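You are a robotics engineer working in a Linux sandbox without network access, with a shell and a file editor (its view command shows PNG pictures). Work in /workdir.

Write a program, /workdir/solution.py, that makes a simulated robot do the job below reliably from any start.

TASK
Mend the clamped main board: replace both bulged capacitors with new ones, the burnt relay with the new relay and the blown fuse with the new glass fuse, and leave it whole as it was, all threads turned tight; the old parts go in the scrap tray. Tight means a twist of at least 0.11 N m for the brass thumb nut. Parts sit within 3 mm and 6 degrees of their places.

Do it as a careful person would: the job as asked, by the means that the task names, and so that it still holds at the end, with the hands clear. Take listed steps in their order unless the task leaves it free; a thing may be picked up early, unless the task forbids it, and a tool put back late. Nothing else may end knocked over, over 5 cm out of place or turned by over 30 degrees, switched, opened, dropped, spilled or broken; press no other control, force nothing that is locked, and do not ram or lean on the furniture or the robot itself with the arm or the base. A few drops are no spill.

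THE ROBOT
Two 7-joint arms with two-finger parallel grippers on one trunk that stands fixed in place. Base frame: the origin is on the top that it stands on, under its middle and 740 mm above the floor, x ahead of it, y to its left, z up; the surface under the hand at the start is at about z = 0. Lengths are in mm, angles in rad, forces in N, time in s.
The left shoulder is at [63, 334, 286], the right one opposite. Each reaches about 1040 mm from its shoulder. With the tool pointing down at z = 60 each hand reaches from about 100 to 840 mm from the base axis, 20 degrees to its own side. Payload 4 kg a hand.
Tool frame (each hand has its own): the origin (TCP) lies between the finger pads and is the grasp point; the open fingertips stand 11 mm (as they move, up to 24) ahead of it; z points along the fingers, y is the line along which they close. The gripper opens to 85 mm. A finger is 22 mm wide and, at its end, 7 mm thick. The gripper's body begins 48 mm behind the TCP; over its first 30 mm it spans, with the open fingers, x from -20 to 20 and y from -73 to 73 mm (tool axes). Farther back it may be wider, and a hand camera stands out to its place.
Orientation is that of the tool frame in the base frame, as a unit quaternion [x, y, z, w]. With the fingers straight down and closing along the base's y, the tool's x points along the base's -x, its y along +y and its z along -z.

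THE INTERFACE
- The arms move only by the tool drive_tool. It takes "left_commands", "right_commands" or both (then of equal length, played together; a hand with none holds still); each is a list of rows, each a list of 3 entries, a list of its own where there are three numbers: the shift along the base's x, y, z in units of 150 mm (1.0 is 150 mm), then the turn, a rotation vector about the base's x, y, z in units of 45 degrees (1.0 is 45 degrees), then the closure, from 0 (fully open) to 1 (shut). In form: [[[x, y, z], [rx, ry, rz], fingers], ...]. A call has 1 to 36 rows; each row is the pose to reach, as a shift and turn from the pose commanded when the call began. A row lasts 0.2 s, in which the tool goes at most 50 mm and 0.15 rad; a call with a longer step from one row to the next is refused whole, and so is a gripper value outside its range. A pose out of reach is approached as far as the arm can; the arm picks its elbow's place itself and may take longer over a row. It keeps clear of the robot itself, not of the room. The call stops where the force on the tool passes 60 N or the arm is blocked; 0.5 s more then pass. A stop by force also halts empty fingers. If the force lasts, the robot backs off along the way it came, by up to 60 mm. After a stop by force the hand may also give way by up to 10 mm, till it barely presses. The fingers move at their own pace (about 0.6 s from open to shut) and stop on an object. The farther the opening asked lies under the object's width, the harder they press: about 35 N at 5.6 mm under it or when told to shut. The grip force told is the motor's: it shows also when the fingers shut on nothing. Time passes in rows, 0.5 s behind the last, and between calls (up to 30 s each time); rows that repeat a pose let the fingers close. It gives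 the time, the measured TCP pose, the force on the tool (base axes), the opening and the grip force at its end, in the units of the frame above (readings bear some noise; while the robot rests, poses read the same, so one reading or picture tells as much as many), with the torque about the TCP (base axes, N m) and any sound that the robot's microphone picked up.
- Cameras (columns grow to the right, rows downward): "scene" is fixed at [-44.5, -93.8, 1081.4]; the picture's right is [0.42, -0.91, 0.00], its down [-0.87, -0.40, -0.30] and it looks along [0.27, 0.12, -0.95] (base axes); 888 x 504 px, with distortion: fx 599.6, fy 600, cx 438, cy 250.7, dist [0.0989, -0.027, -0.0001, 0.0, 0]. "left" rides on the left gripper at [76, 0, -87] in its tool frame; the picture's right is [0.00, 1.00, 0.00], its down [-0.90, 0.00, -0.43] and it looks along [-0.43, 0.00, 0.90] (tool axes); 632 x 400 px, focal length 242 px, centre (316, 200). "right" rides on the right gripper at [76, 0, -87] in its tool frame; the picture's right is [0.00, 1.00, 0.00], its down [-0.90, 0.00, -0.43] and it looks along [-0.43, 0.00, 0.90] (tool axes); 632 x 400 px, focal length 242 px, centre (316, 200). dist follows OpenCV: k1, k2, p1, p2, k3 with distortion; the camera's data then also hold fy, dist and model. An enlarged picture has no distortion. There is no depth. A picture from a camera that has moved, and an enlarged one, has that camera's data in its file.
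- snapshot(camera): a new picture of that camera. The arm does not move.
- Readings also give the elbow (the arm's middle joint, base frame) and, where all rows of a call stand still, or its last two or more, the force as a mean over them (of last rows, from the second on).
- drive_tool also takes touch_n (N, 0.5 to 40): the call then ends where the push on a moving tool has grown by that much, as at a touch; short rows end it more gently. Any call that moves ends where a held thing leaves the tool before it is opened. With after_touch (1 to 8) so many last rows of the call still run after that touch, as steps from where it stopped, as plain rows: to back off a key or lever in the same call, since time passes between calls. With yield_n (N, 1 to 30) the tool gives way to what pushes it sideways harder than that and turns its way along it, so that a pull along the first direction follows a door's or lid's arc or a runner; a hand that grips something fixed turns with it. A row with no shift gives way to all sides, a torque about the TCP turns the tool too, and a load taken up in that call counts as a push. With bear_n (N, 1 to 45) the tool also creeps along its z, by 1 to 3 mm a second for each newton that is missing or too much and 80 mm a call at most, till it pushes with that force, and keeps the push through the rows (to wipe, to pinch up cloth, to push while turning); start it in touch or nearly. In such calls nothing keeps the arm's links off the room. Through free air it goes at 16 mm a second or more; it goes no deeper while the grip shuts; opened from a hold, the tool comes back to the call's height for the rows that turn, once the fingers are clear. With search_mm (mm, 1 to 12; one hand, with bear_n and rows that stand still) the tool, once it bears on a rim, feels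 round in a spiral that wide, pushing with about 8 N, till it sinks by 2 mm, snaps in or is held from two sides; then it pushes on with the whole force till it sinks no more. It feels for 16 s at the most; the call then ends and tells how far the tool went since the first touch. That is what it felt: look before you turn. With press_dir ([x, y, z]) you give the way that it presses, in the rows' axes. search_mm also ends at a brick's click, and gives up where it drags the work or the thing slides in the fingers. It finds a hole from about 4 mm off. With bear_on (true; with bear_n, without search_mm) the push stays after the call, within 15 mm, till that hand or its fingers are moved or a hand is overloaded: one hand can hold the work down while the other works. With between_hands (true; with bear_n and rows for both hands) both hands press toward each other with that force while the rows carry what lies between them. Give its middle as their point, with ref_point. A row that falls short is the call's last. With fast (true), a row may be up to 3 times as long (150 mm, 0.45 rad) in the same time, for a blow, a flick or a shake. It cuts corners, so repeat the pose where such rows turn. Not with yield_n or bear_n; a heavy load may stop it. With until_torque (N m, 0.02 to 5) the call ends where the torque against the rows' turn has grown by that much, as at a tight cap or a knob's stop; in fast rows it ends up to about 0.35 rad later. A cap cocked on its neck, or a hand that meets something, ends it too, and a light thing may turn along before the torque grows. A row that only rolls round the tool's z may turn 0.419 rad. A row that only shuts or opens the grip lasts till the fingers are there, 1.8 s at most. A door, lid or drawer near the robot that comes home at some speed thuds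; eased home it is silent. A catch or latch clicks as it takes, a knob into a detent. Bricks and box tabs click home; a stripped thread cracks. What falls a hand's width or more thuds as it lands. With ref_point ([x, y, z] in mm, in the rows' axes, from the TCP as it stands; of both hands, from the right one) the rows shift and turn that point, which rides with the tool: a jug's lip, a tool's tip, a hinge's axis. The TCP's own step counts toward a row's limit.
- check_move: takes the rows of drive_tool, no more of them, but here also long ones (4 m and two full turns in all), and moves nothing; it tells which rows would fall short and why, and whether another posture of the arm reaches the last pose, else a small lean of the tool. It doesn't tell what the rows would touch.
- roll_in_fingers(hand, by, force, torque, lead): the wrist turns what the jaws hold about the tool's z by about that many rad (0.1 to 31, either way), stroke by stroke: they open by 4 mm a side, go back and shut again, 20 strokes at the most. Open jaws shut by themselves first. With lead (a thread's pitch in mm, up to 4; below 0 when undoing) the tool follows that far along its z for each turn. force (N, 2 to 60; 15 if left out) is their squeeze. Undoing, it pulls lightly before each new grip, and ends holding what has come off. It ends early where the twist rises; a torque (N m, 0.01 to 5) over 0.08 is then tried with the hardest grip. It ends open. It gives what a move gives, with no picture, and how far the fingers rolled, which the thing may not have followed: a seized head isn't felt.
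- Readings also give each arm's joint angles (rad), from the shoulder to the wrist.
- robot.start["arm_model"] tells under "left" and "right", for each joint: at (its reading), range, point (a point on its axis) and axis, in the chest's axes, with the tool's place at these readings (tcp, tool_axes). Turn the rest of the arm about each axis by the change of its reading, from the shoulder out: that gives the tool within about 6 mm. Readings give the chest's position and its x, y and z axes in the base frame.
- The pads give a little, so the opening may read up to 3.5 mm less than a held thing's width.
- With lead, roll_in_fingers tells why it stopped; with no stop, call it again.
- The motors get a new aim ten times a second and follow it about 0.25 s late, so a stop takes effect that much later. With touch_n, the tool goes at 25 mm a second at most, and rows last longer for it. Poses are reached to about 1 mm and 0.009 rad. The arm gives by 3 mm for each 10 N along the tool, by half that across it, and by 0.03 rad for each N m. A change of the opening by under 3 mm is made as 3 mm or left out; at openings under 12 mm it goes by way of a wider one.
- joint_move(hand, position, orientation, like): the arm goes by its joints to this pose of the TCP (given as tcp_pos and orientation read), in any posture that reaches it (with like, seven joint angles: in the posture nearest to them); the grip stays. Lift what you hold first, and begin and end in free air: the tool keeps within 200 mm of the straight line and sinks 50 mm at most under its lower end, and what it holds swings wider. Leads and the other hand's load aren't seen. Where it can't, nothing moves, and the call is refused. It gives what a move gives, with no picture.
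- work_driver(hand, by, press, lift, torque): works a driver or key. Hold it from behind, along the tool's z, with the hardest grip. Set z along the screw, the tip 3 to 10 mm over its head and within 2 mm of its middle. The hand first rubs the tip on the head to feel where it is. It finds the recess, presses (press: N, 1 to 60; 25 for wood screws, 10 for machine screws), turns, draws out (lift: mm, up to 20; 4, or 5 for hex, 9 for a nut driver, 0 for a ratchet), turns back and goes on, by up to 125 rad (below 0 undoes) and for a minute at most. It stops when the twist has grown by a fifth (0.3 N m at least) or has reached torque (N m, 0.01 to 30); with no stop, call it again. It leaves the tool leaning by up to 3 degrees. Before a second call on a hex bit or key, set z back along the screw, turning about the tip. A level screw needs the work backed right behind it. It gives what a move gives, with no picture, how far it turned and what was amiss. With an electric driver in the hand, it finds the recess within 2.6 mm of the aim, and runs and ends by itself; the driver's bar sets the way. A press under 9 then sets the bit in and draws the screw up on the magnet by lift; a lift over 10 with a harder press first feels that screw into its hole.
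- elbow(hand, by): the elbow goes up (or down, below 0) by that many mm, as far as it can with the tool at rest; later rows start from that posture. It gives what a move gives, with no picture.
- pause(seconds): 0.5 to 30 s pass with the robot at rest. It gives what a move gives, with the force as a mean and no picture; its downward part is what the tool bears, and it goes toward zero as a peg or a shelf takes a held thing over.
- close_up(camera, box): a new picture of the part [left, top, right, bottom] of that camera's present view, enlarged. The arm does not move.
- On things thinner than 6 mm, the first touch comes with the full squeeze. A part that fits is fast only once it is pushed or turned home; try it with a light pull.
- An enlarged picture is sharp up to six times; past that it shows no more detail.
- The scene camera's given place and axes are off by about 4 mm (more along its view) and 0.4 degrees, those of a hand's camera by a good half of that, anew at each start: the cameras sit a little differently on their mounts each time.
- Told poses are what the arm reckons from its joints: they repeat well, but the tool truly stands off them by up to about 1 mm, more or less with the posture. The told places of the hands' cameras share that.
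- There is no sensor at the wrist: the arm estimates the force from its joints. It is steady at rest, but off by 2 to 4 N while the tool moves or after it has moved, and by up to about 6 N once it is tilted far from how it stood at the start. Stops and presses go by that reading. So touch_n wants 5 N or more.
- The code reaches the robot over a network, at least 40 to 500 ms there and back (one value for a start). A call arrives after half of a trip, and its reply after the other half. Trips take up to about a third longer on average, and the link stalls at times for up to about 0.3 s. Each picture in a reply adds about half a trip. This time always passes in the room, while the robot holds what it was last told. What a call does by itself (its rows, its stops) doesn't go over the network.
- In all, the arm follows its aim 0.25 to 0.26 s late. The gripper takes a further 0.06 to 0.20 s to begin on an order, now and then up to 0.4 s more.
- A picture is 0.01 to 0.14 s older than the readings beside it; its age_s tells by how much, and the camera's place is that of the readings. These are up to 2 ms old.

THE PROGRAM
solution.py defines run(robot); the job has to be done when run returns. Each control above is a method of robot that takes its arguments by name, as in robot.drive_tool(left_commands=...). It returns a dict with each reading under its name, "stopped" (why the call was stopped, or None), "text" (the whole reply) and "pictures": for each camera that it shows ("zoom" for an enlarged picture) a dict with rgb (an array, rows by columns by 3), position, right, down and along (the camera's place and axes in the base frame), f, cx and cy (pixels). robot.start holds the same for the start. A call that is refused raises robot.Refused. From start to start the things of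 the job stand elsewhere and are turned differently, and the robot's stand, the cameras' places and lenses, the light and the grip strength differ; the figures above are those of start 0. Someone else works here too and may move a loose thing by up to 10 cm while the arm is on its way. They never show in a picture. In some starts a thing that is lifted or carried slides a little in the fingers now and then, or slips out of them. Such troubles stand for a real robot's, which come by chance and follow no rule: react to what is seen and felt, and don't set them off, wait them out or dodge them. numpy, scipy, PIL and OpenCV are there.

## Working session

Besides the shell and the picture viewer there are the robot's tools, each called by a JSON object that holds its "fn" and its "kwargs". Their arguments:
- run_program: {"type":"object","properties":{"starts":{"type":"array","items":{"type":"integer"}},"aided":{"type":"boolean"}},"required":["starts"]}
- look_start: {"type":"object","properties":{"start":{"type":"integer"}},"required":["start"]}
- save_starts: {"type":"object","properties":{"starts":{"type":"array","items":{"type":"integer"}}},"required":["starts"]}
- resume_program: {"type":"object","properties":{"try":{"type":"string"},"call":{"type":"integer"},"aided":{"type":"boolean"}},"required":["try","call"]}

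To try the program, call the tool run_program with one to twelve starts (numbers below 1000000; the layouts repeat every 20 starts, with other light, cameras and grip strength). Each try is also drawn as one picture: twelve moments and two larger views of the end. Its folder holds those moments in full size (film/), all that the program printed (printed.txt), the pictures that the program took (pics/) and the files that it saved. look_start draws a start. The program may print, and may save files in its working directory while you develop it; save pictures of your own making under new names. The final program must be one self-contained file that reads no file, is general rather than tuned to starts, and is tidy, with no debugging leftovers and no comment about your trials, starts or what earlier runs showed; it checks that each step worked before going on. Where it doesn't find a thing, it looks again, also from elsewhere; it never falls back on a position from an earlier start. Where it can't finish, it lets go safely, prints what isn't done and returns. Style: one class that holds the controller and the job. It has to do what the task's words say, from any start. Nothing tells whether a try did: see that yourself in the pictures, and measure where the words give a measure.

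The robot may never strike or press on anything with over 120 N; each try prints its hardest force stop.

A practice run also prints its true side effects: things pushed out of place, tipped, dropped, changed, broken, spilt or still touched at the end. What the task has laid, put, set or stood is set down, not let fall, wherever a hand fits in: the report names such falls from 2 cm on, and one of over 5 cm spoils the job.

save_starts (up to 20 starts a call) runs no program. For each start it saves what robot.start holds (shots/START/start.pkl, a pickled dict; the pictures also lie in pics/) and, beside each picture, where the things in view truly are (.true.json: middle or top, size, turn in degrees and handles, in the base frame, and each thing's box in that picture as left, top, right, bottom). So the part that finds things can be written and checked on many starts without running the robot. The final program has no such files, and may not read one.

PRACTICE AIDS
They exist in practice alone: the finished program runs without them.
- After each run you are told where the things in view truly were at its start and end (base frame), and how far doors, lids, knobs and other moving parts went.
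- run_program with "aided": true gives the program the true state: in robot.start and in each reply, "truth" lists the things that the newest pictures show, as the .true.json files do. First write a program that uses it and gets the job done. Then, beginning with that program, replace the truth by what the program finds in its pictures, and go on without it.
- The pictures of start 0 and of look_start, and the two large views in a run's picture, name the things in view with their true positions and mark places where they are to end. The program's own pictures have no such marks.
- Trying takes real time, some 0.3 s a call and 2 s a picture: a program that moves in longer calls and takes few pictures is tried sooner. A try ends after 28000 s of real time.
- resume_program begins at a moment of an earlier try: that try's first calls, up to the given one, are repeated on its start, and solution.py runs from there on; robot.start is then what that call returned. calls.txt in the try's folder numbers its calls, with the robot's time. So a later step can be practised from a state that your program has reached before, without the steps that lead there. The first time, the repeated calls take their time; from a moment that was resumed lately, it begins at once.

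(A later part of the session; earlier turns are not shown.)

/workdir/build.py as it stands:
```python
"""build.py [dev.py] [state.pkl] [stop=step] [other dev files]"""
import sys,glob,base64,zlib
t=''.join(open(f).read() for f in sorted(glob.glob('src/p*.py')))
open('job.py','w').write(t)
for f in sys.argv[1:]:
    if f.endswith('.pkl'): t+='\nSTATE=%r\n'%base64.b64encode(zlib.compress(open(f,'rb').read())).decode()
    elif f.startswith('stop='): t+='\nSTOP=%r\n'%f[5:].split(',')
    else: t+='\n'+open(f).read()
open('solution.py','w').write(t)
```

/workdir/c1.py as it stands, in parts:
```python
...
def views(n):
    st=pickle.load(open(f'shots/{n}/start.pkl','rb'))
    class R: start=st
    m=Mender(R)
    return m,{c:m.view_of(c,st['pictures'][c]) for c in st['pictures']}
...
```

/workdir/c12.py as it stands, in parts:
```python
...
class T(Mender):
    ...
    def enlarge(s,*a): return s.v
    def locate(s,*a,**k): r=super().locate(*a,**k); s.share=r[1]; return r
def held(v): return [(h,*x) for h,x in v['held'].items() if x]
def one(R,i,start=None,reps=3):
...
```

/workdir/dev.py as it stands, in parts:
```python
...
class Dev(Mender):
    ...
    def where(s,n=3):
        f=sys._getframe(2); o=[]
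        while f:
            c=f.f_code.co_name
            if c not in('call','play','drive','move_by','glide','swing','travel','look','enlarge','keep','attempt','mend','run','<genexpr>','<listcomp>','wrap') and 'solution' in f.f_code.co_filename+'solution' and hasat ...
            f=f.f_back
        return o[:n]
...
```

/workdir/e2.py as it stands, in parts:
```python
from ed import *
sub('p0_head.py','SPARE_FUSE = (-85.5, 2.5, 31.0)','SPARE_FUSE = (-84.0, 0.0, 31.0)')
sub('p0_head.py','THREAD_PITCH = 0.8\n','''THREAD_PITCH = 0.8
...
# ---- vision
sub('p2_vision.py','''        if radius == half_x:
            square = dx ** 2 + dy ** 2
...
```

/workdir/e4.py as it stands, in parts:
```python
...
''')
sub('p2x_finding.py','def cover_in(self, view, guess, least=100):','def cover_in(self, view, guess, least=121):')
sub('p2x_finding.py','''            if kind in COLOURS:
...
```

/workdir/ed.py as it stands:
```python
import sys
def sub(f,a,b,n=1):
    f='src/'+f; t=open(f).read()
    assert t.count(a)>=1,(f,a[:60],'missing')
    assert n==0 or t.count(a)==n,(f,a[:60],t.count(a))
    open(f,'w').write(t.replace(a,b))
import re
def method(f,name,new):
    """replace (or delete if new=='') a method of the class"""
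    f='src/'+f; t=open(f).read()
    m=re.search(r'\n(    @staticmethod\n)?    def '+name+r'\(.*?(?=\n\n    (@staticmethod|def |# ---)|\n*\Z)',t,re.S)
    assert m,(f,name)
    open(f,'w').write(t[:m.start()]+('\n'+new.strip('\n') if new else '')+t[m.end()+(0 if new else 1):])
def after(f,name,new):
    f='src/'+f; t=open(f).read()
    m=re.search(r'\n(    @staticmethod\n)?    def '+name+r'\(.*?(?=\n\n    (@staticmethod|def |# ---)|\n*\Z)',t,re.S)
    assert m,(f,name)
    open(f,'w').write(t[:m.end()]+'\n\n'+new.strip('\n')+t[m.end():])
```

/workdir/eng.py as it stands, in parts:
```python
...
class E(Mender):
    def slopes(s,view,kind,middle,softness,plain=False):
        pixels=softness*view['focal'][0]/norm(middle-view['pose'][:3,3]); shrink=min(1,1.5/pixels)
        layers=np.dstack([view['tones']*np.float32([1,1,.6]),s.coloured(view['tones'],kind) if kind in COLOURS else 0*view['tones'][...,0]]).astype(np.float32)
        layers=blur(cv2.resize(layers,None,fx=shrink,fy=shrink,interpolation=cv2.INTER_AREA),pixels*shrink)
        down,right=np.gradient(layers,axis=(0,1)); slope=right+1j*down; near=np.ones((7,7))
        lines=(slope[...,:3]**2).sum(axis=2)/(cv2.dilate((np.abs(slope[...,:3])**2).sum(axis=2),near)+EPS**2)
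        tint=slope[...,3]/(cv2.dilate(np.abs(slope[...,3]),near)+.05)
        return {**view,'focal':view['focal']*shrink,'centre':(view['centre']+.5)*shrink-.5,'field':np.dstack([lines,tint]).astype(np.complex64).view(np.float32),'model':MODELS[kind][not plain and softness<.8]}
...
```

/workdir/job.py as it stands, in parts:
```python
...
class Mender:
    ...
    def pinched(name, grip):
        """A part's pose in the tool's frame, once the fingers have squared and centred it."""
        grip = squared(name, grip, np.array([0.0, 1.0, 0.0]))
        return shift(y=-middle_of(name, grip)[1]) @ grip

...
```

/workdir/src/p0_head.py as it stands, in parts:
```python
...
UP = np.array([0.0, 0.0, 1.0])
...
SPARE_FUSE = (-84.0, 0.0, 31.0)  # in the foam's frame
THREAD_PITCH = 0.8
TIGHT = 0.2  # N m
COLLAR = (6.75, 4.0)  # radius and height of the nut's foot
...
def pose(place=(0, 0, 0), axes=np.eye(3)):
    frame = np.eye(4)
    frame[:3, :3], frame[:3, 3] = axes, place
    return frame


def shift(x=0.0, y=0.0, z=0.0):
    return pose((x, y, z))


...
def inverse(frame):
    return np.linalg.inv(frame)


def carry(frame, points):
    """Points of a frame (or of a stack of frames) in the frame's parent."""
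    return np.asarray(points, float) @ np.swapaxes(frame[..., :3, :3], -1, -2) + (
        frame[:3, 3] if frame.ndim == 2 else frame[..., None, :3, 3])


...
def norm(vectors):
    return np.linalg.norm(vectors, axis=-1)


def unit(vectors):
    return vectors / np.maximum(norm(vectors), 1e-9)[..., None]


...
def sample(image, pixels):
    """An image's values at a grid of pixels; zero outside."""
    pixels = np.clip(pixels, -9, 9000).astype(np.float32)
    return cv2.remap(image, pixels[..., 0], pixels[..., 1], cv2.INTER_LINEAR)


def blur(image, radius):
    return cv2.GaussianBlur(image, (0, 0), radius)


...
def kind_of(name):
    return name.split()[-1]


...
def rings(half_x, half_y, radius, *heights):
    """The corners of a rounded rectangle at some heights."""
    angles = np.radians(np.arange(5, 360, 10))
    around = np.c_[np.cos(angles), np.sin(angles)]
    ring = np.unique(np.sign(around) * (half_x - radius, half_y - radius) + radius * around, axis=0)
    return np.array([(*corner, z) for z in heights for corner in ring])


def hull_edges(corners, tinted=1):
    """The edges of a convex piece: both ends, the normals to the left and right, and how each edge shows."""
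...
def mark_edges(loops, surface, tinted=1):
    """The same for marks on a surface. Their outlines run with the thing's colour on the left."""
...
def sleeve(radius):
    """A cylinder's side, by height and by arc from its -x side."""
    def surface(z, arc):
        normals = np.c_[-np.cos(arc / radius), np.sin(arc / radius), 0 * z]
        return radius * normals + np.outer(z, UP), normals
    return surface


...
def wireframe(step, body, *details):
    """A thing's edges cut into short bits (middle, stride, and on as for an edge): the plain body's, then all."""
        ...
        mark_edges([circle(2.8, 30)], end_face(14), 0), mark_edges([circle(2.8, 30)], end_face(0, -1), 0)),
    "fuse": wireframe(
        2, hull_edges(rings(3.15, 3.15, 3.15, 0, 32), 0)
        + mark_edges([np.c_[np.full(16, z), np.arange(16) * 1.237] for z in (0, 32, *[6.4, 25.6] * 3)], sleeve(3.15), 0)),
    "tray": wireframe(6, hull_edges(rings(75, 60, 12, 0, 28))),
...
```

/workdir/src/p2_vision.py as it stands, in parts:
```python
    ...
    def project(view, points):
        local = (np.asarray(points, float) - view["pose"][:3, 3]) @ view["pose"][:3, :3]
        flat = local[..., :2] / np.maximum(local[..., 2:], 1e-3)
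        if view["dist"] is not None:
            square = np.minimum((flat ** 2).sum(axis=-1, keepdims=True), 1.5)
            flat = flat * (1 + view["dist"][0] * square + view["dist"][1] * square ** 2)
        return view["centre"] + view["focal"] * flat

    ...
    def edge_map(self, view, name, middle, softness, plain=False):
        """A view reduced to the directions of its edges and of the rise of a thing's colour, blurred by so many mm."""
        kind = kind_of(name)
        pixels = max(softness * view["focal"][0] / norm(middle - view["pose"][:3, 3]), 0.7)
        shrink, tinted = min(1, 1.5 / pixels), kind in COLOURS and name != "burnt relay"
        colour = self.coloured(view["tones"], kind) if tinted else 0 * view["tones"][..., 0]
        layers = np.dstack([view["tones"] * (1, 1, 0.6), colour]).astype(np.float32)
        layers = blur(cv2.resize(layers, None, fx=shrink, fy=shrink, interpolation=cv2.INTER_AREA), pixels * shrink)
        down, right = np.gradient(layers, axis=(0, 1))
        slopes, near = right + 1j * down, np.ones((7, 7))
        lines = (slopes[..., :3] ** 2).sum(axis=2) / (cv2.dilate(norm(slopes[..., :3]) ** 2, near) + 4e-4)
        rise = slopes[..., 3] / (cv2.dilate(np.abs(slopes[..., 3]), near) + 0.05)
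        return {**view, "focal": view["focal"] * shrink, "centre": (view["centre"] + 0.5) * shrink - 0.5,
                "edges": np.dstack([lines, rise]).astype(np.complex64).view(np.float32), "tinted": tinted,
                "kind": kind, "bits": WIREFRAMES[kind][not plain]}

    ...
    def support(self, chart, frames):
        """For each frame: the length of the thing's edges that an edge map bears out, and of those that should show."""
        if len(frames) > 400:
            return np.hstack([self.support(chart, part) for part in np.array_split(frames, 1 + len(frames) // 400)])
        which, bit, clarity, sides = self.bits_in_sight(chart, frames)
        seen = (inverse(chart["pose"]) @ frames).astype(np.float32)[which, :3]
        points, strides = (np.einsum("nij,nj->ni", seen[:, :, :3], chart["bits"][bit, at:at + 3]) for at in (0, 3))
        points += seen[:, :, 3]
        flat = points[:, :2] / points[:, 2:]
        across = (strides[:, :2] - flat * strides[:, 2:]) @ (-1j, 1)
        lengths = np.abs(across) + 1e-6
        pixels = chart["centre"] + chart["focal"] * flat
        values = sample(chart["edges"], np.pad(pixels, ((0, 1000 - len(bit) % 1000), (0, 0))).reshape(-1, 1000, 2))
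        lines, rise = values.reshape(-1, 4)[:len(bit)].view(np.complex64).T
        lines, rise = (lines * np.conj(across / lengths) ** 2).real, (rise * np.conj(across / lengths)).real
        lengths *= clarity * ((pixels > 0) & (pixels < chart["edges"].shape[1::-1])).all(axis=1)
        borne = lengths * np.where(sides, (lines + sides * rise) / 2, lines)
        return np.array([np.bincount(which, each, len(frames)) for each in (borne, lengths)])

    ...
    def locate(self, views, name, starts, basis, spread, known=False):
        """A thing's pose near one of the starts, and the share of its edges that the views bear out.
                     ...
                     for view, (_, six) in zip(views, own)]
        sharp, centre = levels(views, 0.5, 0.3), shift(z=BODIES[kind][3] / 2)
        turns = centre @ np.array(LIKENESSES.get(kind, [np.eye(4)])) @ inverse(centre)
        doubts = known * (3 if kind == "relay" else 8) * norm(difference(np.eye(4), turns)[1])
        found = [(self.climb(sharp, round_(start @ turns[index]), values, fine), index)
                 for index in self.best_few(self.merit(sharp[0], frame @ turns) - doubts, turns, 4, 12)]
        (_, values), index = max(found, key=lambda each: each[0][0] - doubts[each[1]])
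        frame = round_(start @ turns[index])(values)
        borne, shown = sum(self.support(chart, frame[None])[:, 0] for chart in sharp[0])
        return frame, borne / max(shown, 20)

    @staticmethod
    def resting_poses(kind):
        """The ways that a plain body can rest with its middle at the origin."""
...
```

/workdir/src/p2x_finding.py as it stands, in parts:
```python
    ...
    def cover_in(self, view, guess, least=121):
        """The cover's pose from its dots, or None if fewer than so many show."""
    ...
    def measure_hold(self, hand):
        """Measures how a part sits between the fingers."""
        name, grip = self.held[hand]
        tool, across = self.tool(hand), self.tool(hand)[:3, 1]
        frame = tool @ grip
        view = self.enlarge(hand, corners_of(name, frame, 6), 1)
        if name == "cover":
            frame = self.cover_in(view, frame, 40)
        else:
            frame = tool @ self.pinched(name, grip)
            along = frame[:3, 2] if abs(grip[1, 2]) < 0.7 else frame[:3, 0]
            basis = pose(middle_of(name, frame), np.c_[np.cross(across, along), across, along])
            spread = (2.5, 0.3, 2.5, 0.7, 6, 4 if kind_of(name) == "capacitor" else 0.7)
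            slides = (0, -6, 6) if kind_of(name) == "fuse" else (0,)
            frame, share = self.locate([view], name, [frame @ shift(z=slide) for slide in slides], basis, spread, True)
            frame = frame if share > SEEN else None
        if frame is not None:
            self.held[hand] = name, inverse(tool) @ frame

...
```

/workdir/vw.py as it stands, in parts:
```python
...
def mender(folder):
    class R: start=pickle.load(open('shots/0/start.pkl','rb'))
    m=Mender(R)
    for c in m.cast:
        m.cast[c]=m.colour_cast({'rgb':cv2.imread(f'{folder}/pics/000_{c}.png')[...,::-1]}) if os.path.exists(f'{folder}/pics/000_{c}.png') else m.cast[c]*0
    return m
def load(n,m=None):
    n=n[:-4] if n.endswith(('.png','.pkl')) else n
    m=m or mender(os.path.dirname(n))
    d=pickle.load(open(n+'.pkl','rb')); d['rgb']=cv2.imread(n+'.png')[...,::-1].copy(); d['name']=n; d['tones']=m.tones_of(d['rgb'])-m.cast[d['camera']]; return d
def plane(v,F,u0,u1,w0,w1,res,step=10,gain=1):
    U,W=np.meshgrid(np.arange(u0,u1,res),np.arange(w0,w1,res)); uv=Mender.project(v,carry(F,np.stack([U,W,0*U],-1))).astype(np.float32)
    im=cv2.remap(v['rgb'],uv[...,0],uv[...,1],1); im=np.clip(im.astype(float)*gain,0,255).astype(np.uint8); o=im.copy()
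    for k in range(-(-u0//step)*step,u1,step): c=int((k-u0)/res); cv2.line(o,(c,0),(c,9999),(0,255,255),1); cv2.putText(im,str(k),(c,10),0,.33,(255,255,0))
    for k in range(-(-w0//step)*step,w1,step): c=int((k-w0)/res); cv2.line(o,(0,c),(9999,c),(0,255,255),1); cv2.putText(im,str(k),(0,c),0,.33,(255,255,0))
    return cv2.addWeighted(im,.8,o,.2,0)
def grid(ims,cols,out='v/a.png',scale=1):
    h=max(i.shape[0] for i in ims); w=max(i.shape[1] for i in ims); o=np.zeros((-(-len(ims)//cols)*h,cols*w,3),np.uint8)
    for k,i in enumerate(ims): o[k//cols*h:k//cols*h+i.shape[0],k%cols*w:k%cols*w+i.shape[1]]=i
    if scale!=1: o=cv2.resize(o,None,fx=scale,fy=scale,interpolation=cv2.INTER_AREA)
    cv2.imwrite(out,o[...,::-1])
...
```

```bash
cd /workdir && cat > c13.py <<'E'
from c12 import *
import c12
o=[]
for R,i in (('runs/015_start221',29),('runs/015_start221',30),('runs/015_start220',29),('runs/015_start220',30),('runs/015_start221',25),('runs/015_start221',31)):
    m=mender(R); v=load(glob.glob(f'{R}/v{i:03d}*.png')[0],m)
    if held(v): h,n,g=held(v)[0]; F=v['tool'][h]@g
    else: F=v['things']['new fuse']
    eye=v['pose'][:3,3]; ax=F[:3,2]; nrm=eye-F[:3,3]; nrm=unit(nrm-ax*(ax@nrm)); B=pose(F[:3,3]+3*nrm,np.c_[np.cross(ax,nrm),ax,nrm])
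    o.append(plane(v,B,-9,9,-6,38,.075,2))
grid(o,6)
E
OMP_NUM_THREADS=1 python3 c13.py
```

```text
(no output)
```

View /workdir/v/a.png

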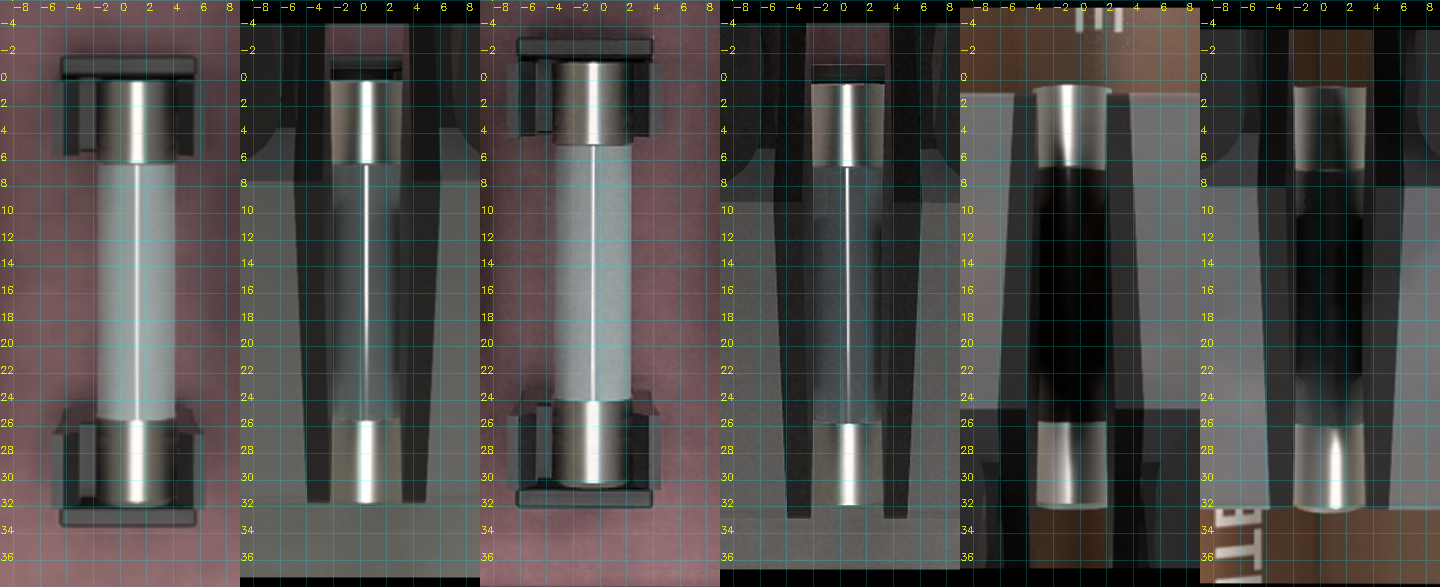

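```bash
cd /workdir && cat > e1.py <<'E'
from ed import *
sub('p2_vision.py','''        lines = (slopes[..., :3] ** 2).sum(axis=2) / (cv2.dilate(norm(slopes[..., :3]) ** 2, near) + 4e-4)
''','''        strength = norm(slopes[..., :3]) ** 2
        lines = (slopes[..., :3] ** 2).sum(axis=2) / ((strength if kind == "fuse" else cv2.dilate(strength, near)) + 4e-4)
''') if 0 else 0
sub('p2_vision.py','''        borne = lengths * np.where(sides,''','''        if chart["kind"] == "fuse":
            lines = np.maximum(lines, 0)  # a highlight runs along it, across its rings
        borne = lengths * np.where(sides,''')
sub('p0_head.py','(0, 32, *[6.4, 25.6] * 3)','(0, 6.35, 25.65, 32) * 2')
E
python3 e1.py && python3 build.py && cat > c13.py <<'E'
from c12 import *
for r in '10':
    for i in (25,28,29,30): one('runs/015_start22'+r,i)
one('runs/015_start221',31)
# shifted priors
R='runs/015_start221'
for i in (25,30,31):
  m=mender(R); v=load(glob.glob(f'{R}/v{i:03d}*.png')[0],m); g=held(v)[0][2]
  for d in (-4,4): print(d,end=' '); one(R,i,g@shift(z=d))
grid(out,9)
E
OMP_NUM_THREADS=1 python3 c13.py
```

```text
221 25 measur fuse 0.4 [-0.45  0.53  0.17  0.39 -2.64 -0.31  0.49] +- [0.03 0.02 0.03 0.19 0.15 0.05 0.  ]
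221 28 measur fuse 0.4 [-1.09  0.39  0.49  0.11 -0.37 -0.15  0.46] +- [0.08 0.03 0.14 0.02 0.71 0.07 0.  ]
221 29 glance ew fuse 0.4 [-1.22  1.19 -1.17 -0.03 -0.02  0.02  0.3 ] +- [0.03 0.03 0.04 0.11 0.07 0.15 0.  ]
221 30 measur ew fuse 0.4 [-2.19  0.46 -0.82 -0.01  1.03 -0.05  0.42] +- [3.77 0.03 5.51 0.5  2.28 0.28 0.01]
220 25 measur fuse 0.4 [ 0.22 -0.21  0.26  0.21 -1.44 -0.25  0.48] +- [0.19 0.06 0.24 0.36 0.09 0.21 0.02]
220 28 measur fuse 0.4 [ 0.03 -0.28  1.27 -0.05  0.93  0.18  0.48] +- [0.22 0.04 0.33 0.12 0.89 0.11 0.01]
220 29 glance ew fuse 0.3 [ 0.12 -0.65  0.15 -0.05 -0.01  0.02  0.3 ] +- [0.08 0.05 0.04 0.31 0.14 0.16 0.  ]
220 30 measur ew fuse 0.4 [-2.13  0.54 -0.46  0.07  0.15 -0.1   0.41] +- [3.79 0.05 5.53 0.09 3.31 0.46 0.01]
221 31 measur ew fuse 0.4 [ 0.12  0.29  0.55  0.13  0.51 -0.25  0.39] +- [0.2  0.03 0.34 0.15 0.75 0.23 0.  ]
-4 221 25 measur fuse 0.4 [-3.46  0.52 -2.5   0.42 -3.24 -0.45  0.49] +- [0.08 0.02 0.13 0.01 0.67 0.07 0.  ]
4 221 25 measur fuse 0.4 [ 2.66  0.57  2.7   0.24 -2.62 -0.17  0.49] +- [0.1  0.08 0.15 0.21 0.59 0.12 0.01]
-4 221 30 measur ew fuse 0.4 [-0.8   0.47  0.52 -0.06  1.48  0.05  0.41] +- [3.81 0.03 5.37 0.24 2.96 0.03 0.  ]
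4 221 30 measur ew fuse 0.4 [-3.69  0.44 -1.87  0.16  1.82 -0.18  0.42] +- [0.11 0.01 0.19 0.15 0.41 0.23 0.01]
-4 221 31 measur ew fuse 0.4 [ 2.89  0.28  3.48  0.23  0.98 -0.14  0.39] +- [0.1  0.03 0.13 0.2  0.81 0.24 0.01]
4 221 31 measur ew fuse 0.4 [-2.84  0.3  -2.05  0.21  1.17 -0.31  0.4 ] +- [0.07 0.02 0.08 0.17 0.2  0.17 0.01]
```

```bash
cd /workdir && cat > e1.py <<'E'
from ed import *
sub('p0_head.py','''        2, hull_edges(rings(3.15, 3.15, 3.15, 0, 32), 0)
        + mark_edges([np.c_[np.full(16, z), np.arange(16) * 1.237] for z in (0, 6.35, 25.65, 32) * 2], sleeve(3.15), 0)),''',
'''        2, hull_edges(rings(3, 3, 3, 0, 32), 0)),''')
sub('p0_head.py','''    "fuse": wireframe(
        2,''','''    "fuse": wireframe(2,''')
sub('p0_head.py','THREAD_PITCH = 0.8\n','FUSE_RINGS = (0.1, 6.35, 25.65, 31.9)  # where its caps begin and end\nTHREAD_PITCH = 0.8\n')
sub('p2_vision.py','''        if chart["kind"] == "fuse":
            lines = np.maximum(lines, 0)  # a highlight runs along it, across its rings
''','')
after('p2_vision.py','locate','''
    def along_fuse(self, view, frame, step=0.1):
        """A fuse's pose slid along its axis till the rims of its caps meet edges; how clear the weakest rim is."""
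        x, y, _ = carry(inverse(frame), view["pose"][:3, 3])
        arcs, slides = np.arctan2(y, x) + np.linspace(-0.9, 0.9, 15), np.arange(-90, 91) * step
        ring = 3 * np.c_[np.cos(arcs), np.sin(arcs), 0 * arcs]
        rims = []
        for height in FUSE_RINGS:
            before, after = (sample(view["tones"] + np.float32(10), self.project(
                view, carry(frame, ring + np.outer(height + slides + side, UP)[:, None]))) for side in (-0.3, 0.3))
            change = (norm(after - before) * (np.minimum(before, after)[..., 2] > 10)).mean(axis=1)
            rims.append(change / (change + 0.12))
        best = np.argmax(blur(np.sum(rims, axis=0), 2)[:, 0] - np.abs(slides) / 30)
        return frame @ shift(z=slides[best]), np.min(rims, axis=0)[best]
''')
sub('p2_vision.py','''        borne, shown = sum(self.support(chart, frame[None])[:, 0] for chart in sharp[0])
''','''        borne, shown = sum(self.support(chart, frame[None])[:, 0] for chart in sharp[0])
        if kind == "fuse":
            frame, rims = self.along_fuse(views[0], frame)
            borne = min(borne, rims * shown)
''')
sub('p2x_finding.py','''            frame = self.cover_in(view, frame, 40)
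        else:
''','''            frame = self.cover_in(view, frame, 40)
        elif kind_of(name) == "fuse":
            frame = self.along_fuse(view, tool @ self.pinched(name, grip))[0]
        else:
''')
sub('p2x_finding.py','''            slides = (0, -6, 6) if kind_of(name) == "fuse" else (0,)
            frame, share = self.locate([view], name, [frame @ shift(z=slide) for slide in slides], basis, spread, True)
''','''            frame, share = self.locate([view], name, [frame], basis, spread, True)
''')
E
python3 e1.py && python3 build.py && sed -i 's/    def locate(s,\*a,\*\*k): r=super().locate(\*a,\*\*k); s.share=r\[1\]; return r/&\n    def along_fuse(s,*a,**k): r=super().along_fuse(*a,**k); s.share=r[1]; return r/' c12.py && OMP_NUM_THREADS=1 python3 c13.py
```

```text
221 25 measur fuse 0.0 [-0.08 -0.   -0.06 -0.    0.   -0.    0.85] +- [0. 0. 0. 0. 0. 0. 0.]
221 28 measur fuse 0.0 [-0.47 -0.08 -0.37 -0.02 -0.    0.03  0.83] +- [0. 0. 0. 0. 0. 0. 0.]
221 29 glance ew fuse 0.3 [-0.08  1.19 -0.01  0.03  0.   -0.07  0.46] +- [0.07 0.02 0.05 0.09 0.04 0.1  0.  ]
221 30 measur ew fuse 0.0 [-0.07  0.   -0.07  0.   -0.    0.    0.68] +- [0. 0. 0. 0. 0. 0. 0.]
220 25 measur fuse 0.0 [0.32 0.   0.25 0.   0.   0.   0.85] +- [0. 0. 0. 0. 0. 0. 0.]
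220 28 measur fuse 0.0 [ 0.63  0.05  0.5   0.01 -0.   -0.01  0.84] +- [0. 0. 0. 0. 0. 0. 0.]
220 29 glance ew fuse 0.3 [-1.09 -0.63 -1.02  0.19 -0.03 -0.14  0.45] +- [0.04 0.08 0.11 0.51 0.05 0.56 0.01]
220 30 measur ew fuse 0.0 [ 0.07  0.    0.07 -0.   -0.   -0.    0.68] +- [0. 0. 0. 0. 0. 0. 0.]
221 31 measur ew fuse 0.0 [ 0.28 -0.03  0.28 -0.01  0.    0.01  0.74] +- [0. 0. 0. 0. 0. 0. 0.]
-4 221 25 measur fuse 0.0 [-3.24 -0.   -2.52 -0.    0.   -0.    0.85] +- [0. 0. 0. 0. 0. 0. 0.]
4 221 25 measur fuse 0.0 [ 3.08 -0.    2.4  -0.    0.   -0.    0.85] +- [0. 0. 0. 0. 0. 0. 0.]
-4 221 30 measur ew fuse 0.0 [ 2.76  0.    2.76  0.   -0.    0.    0.68] +- [0. 0. 0. 0. 0. 0. 0.]
4 221 30 measur ew fuse 0.0 [-2.9  -0.   -2.9   0.   -0.    0.    0.68] +- [0. 0. 0. 0. 0. 0. 0.]
-4 221 31 measur ew fuse 0.0 [ 3.12 -0.03  3.1  -0.01  0.    0.01  0.74] +- [0. 0. 0. 0. 0. 0. 0.]
4 221 31 measur ew fuse 0.0 [-2.56 -0.03 -2.53 -0.01  0.    0.01  0.74] +- [0. 0. 0. 0. 0. 0. 0.]
```

```bash
cd /workdir
python3 build.py dev.py && python3 -c "import solution"
```

```text
(no output)
```

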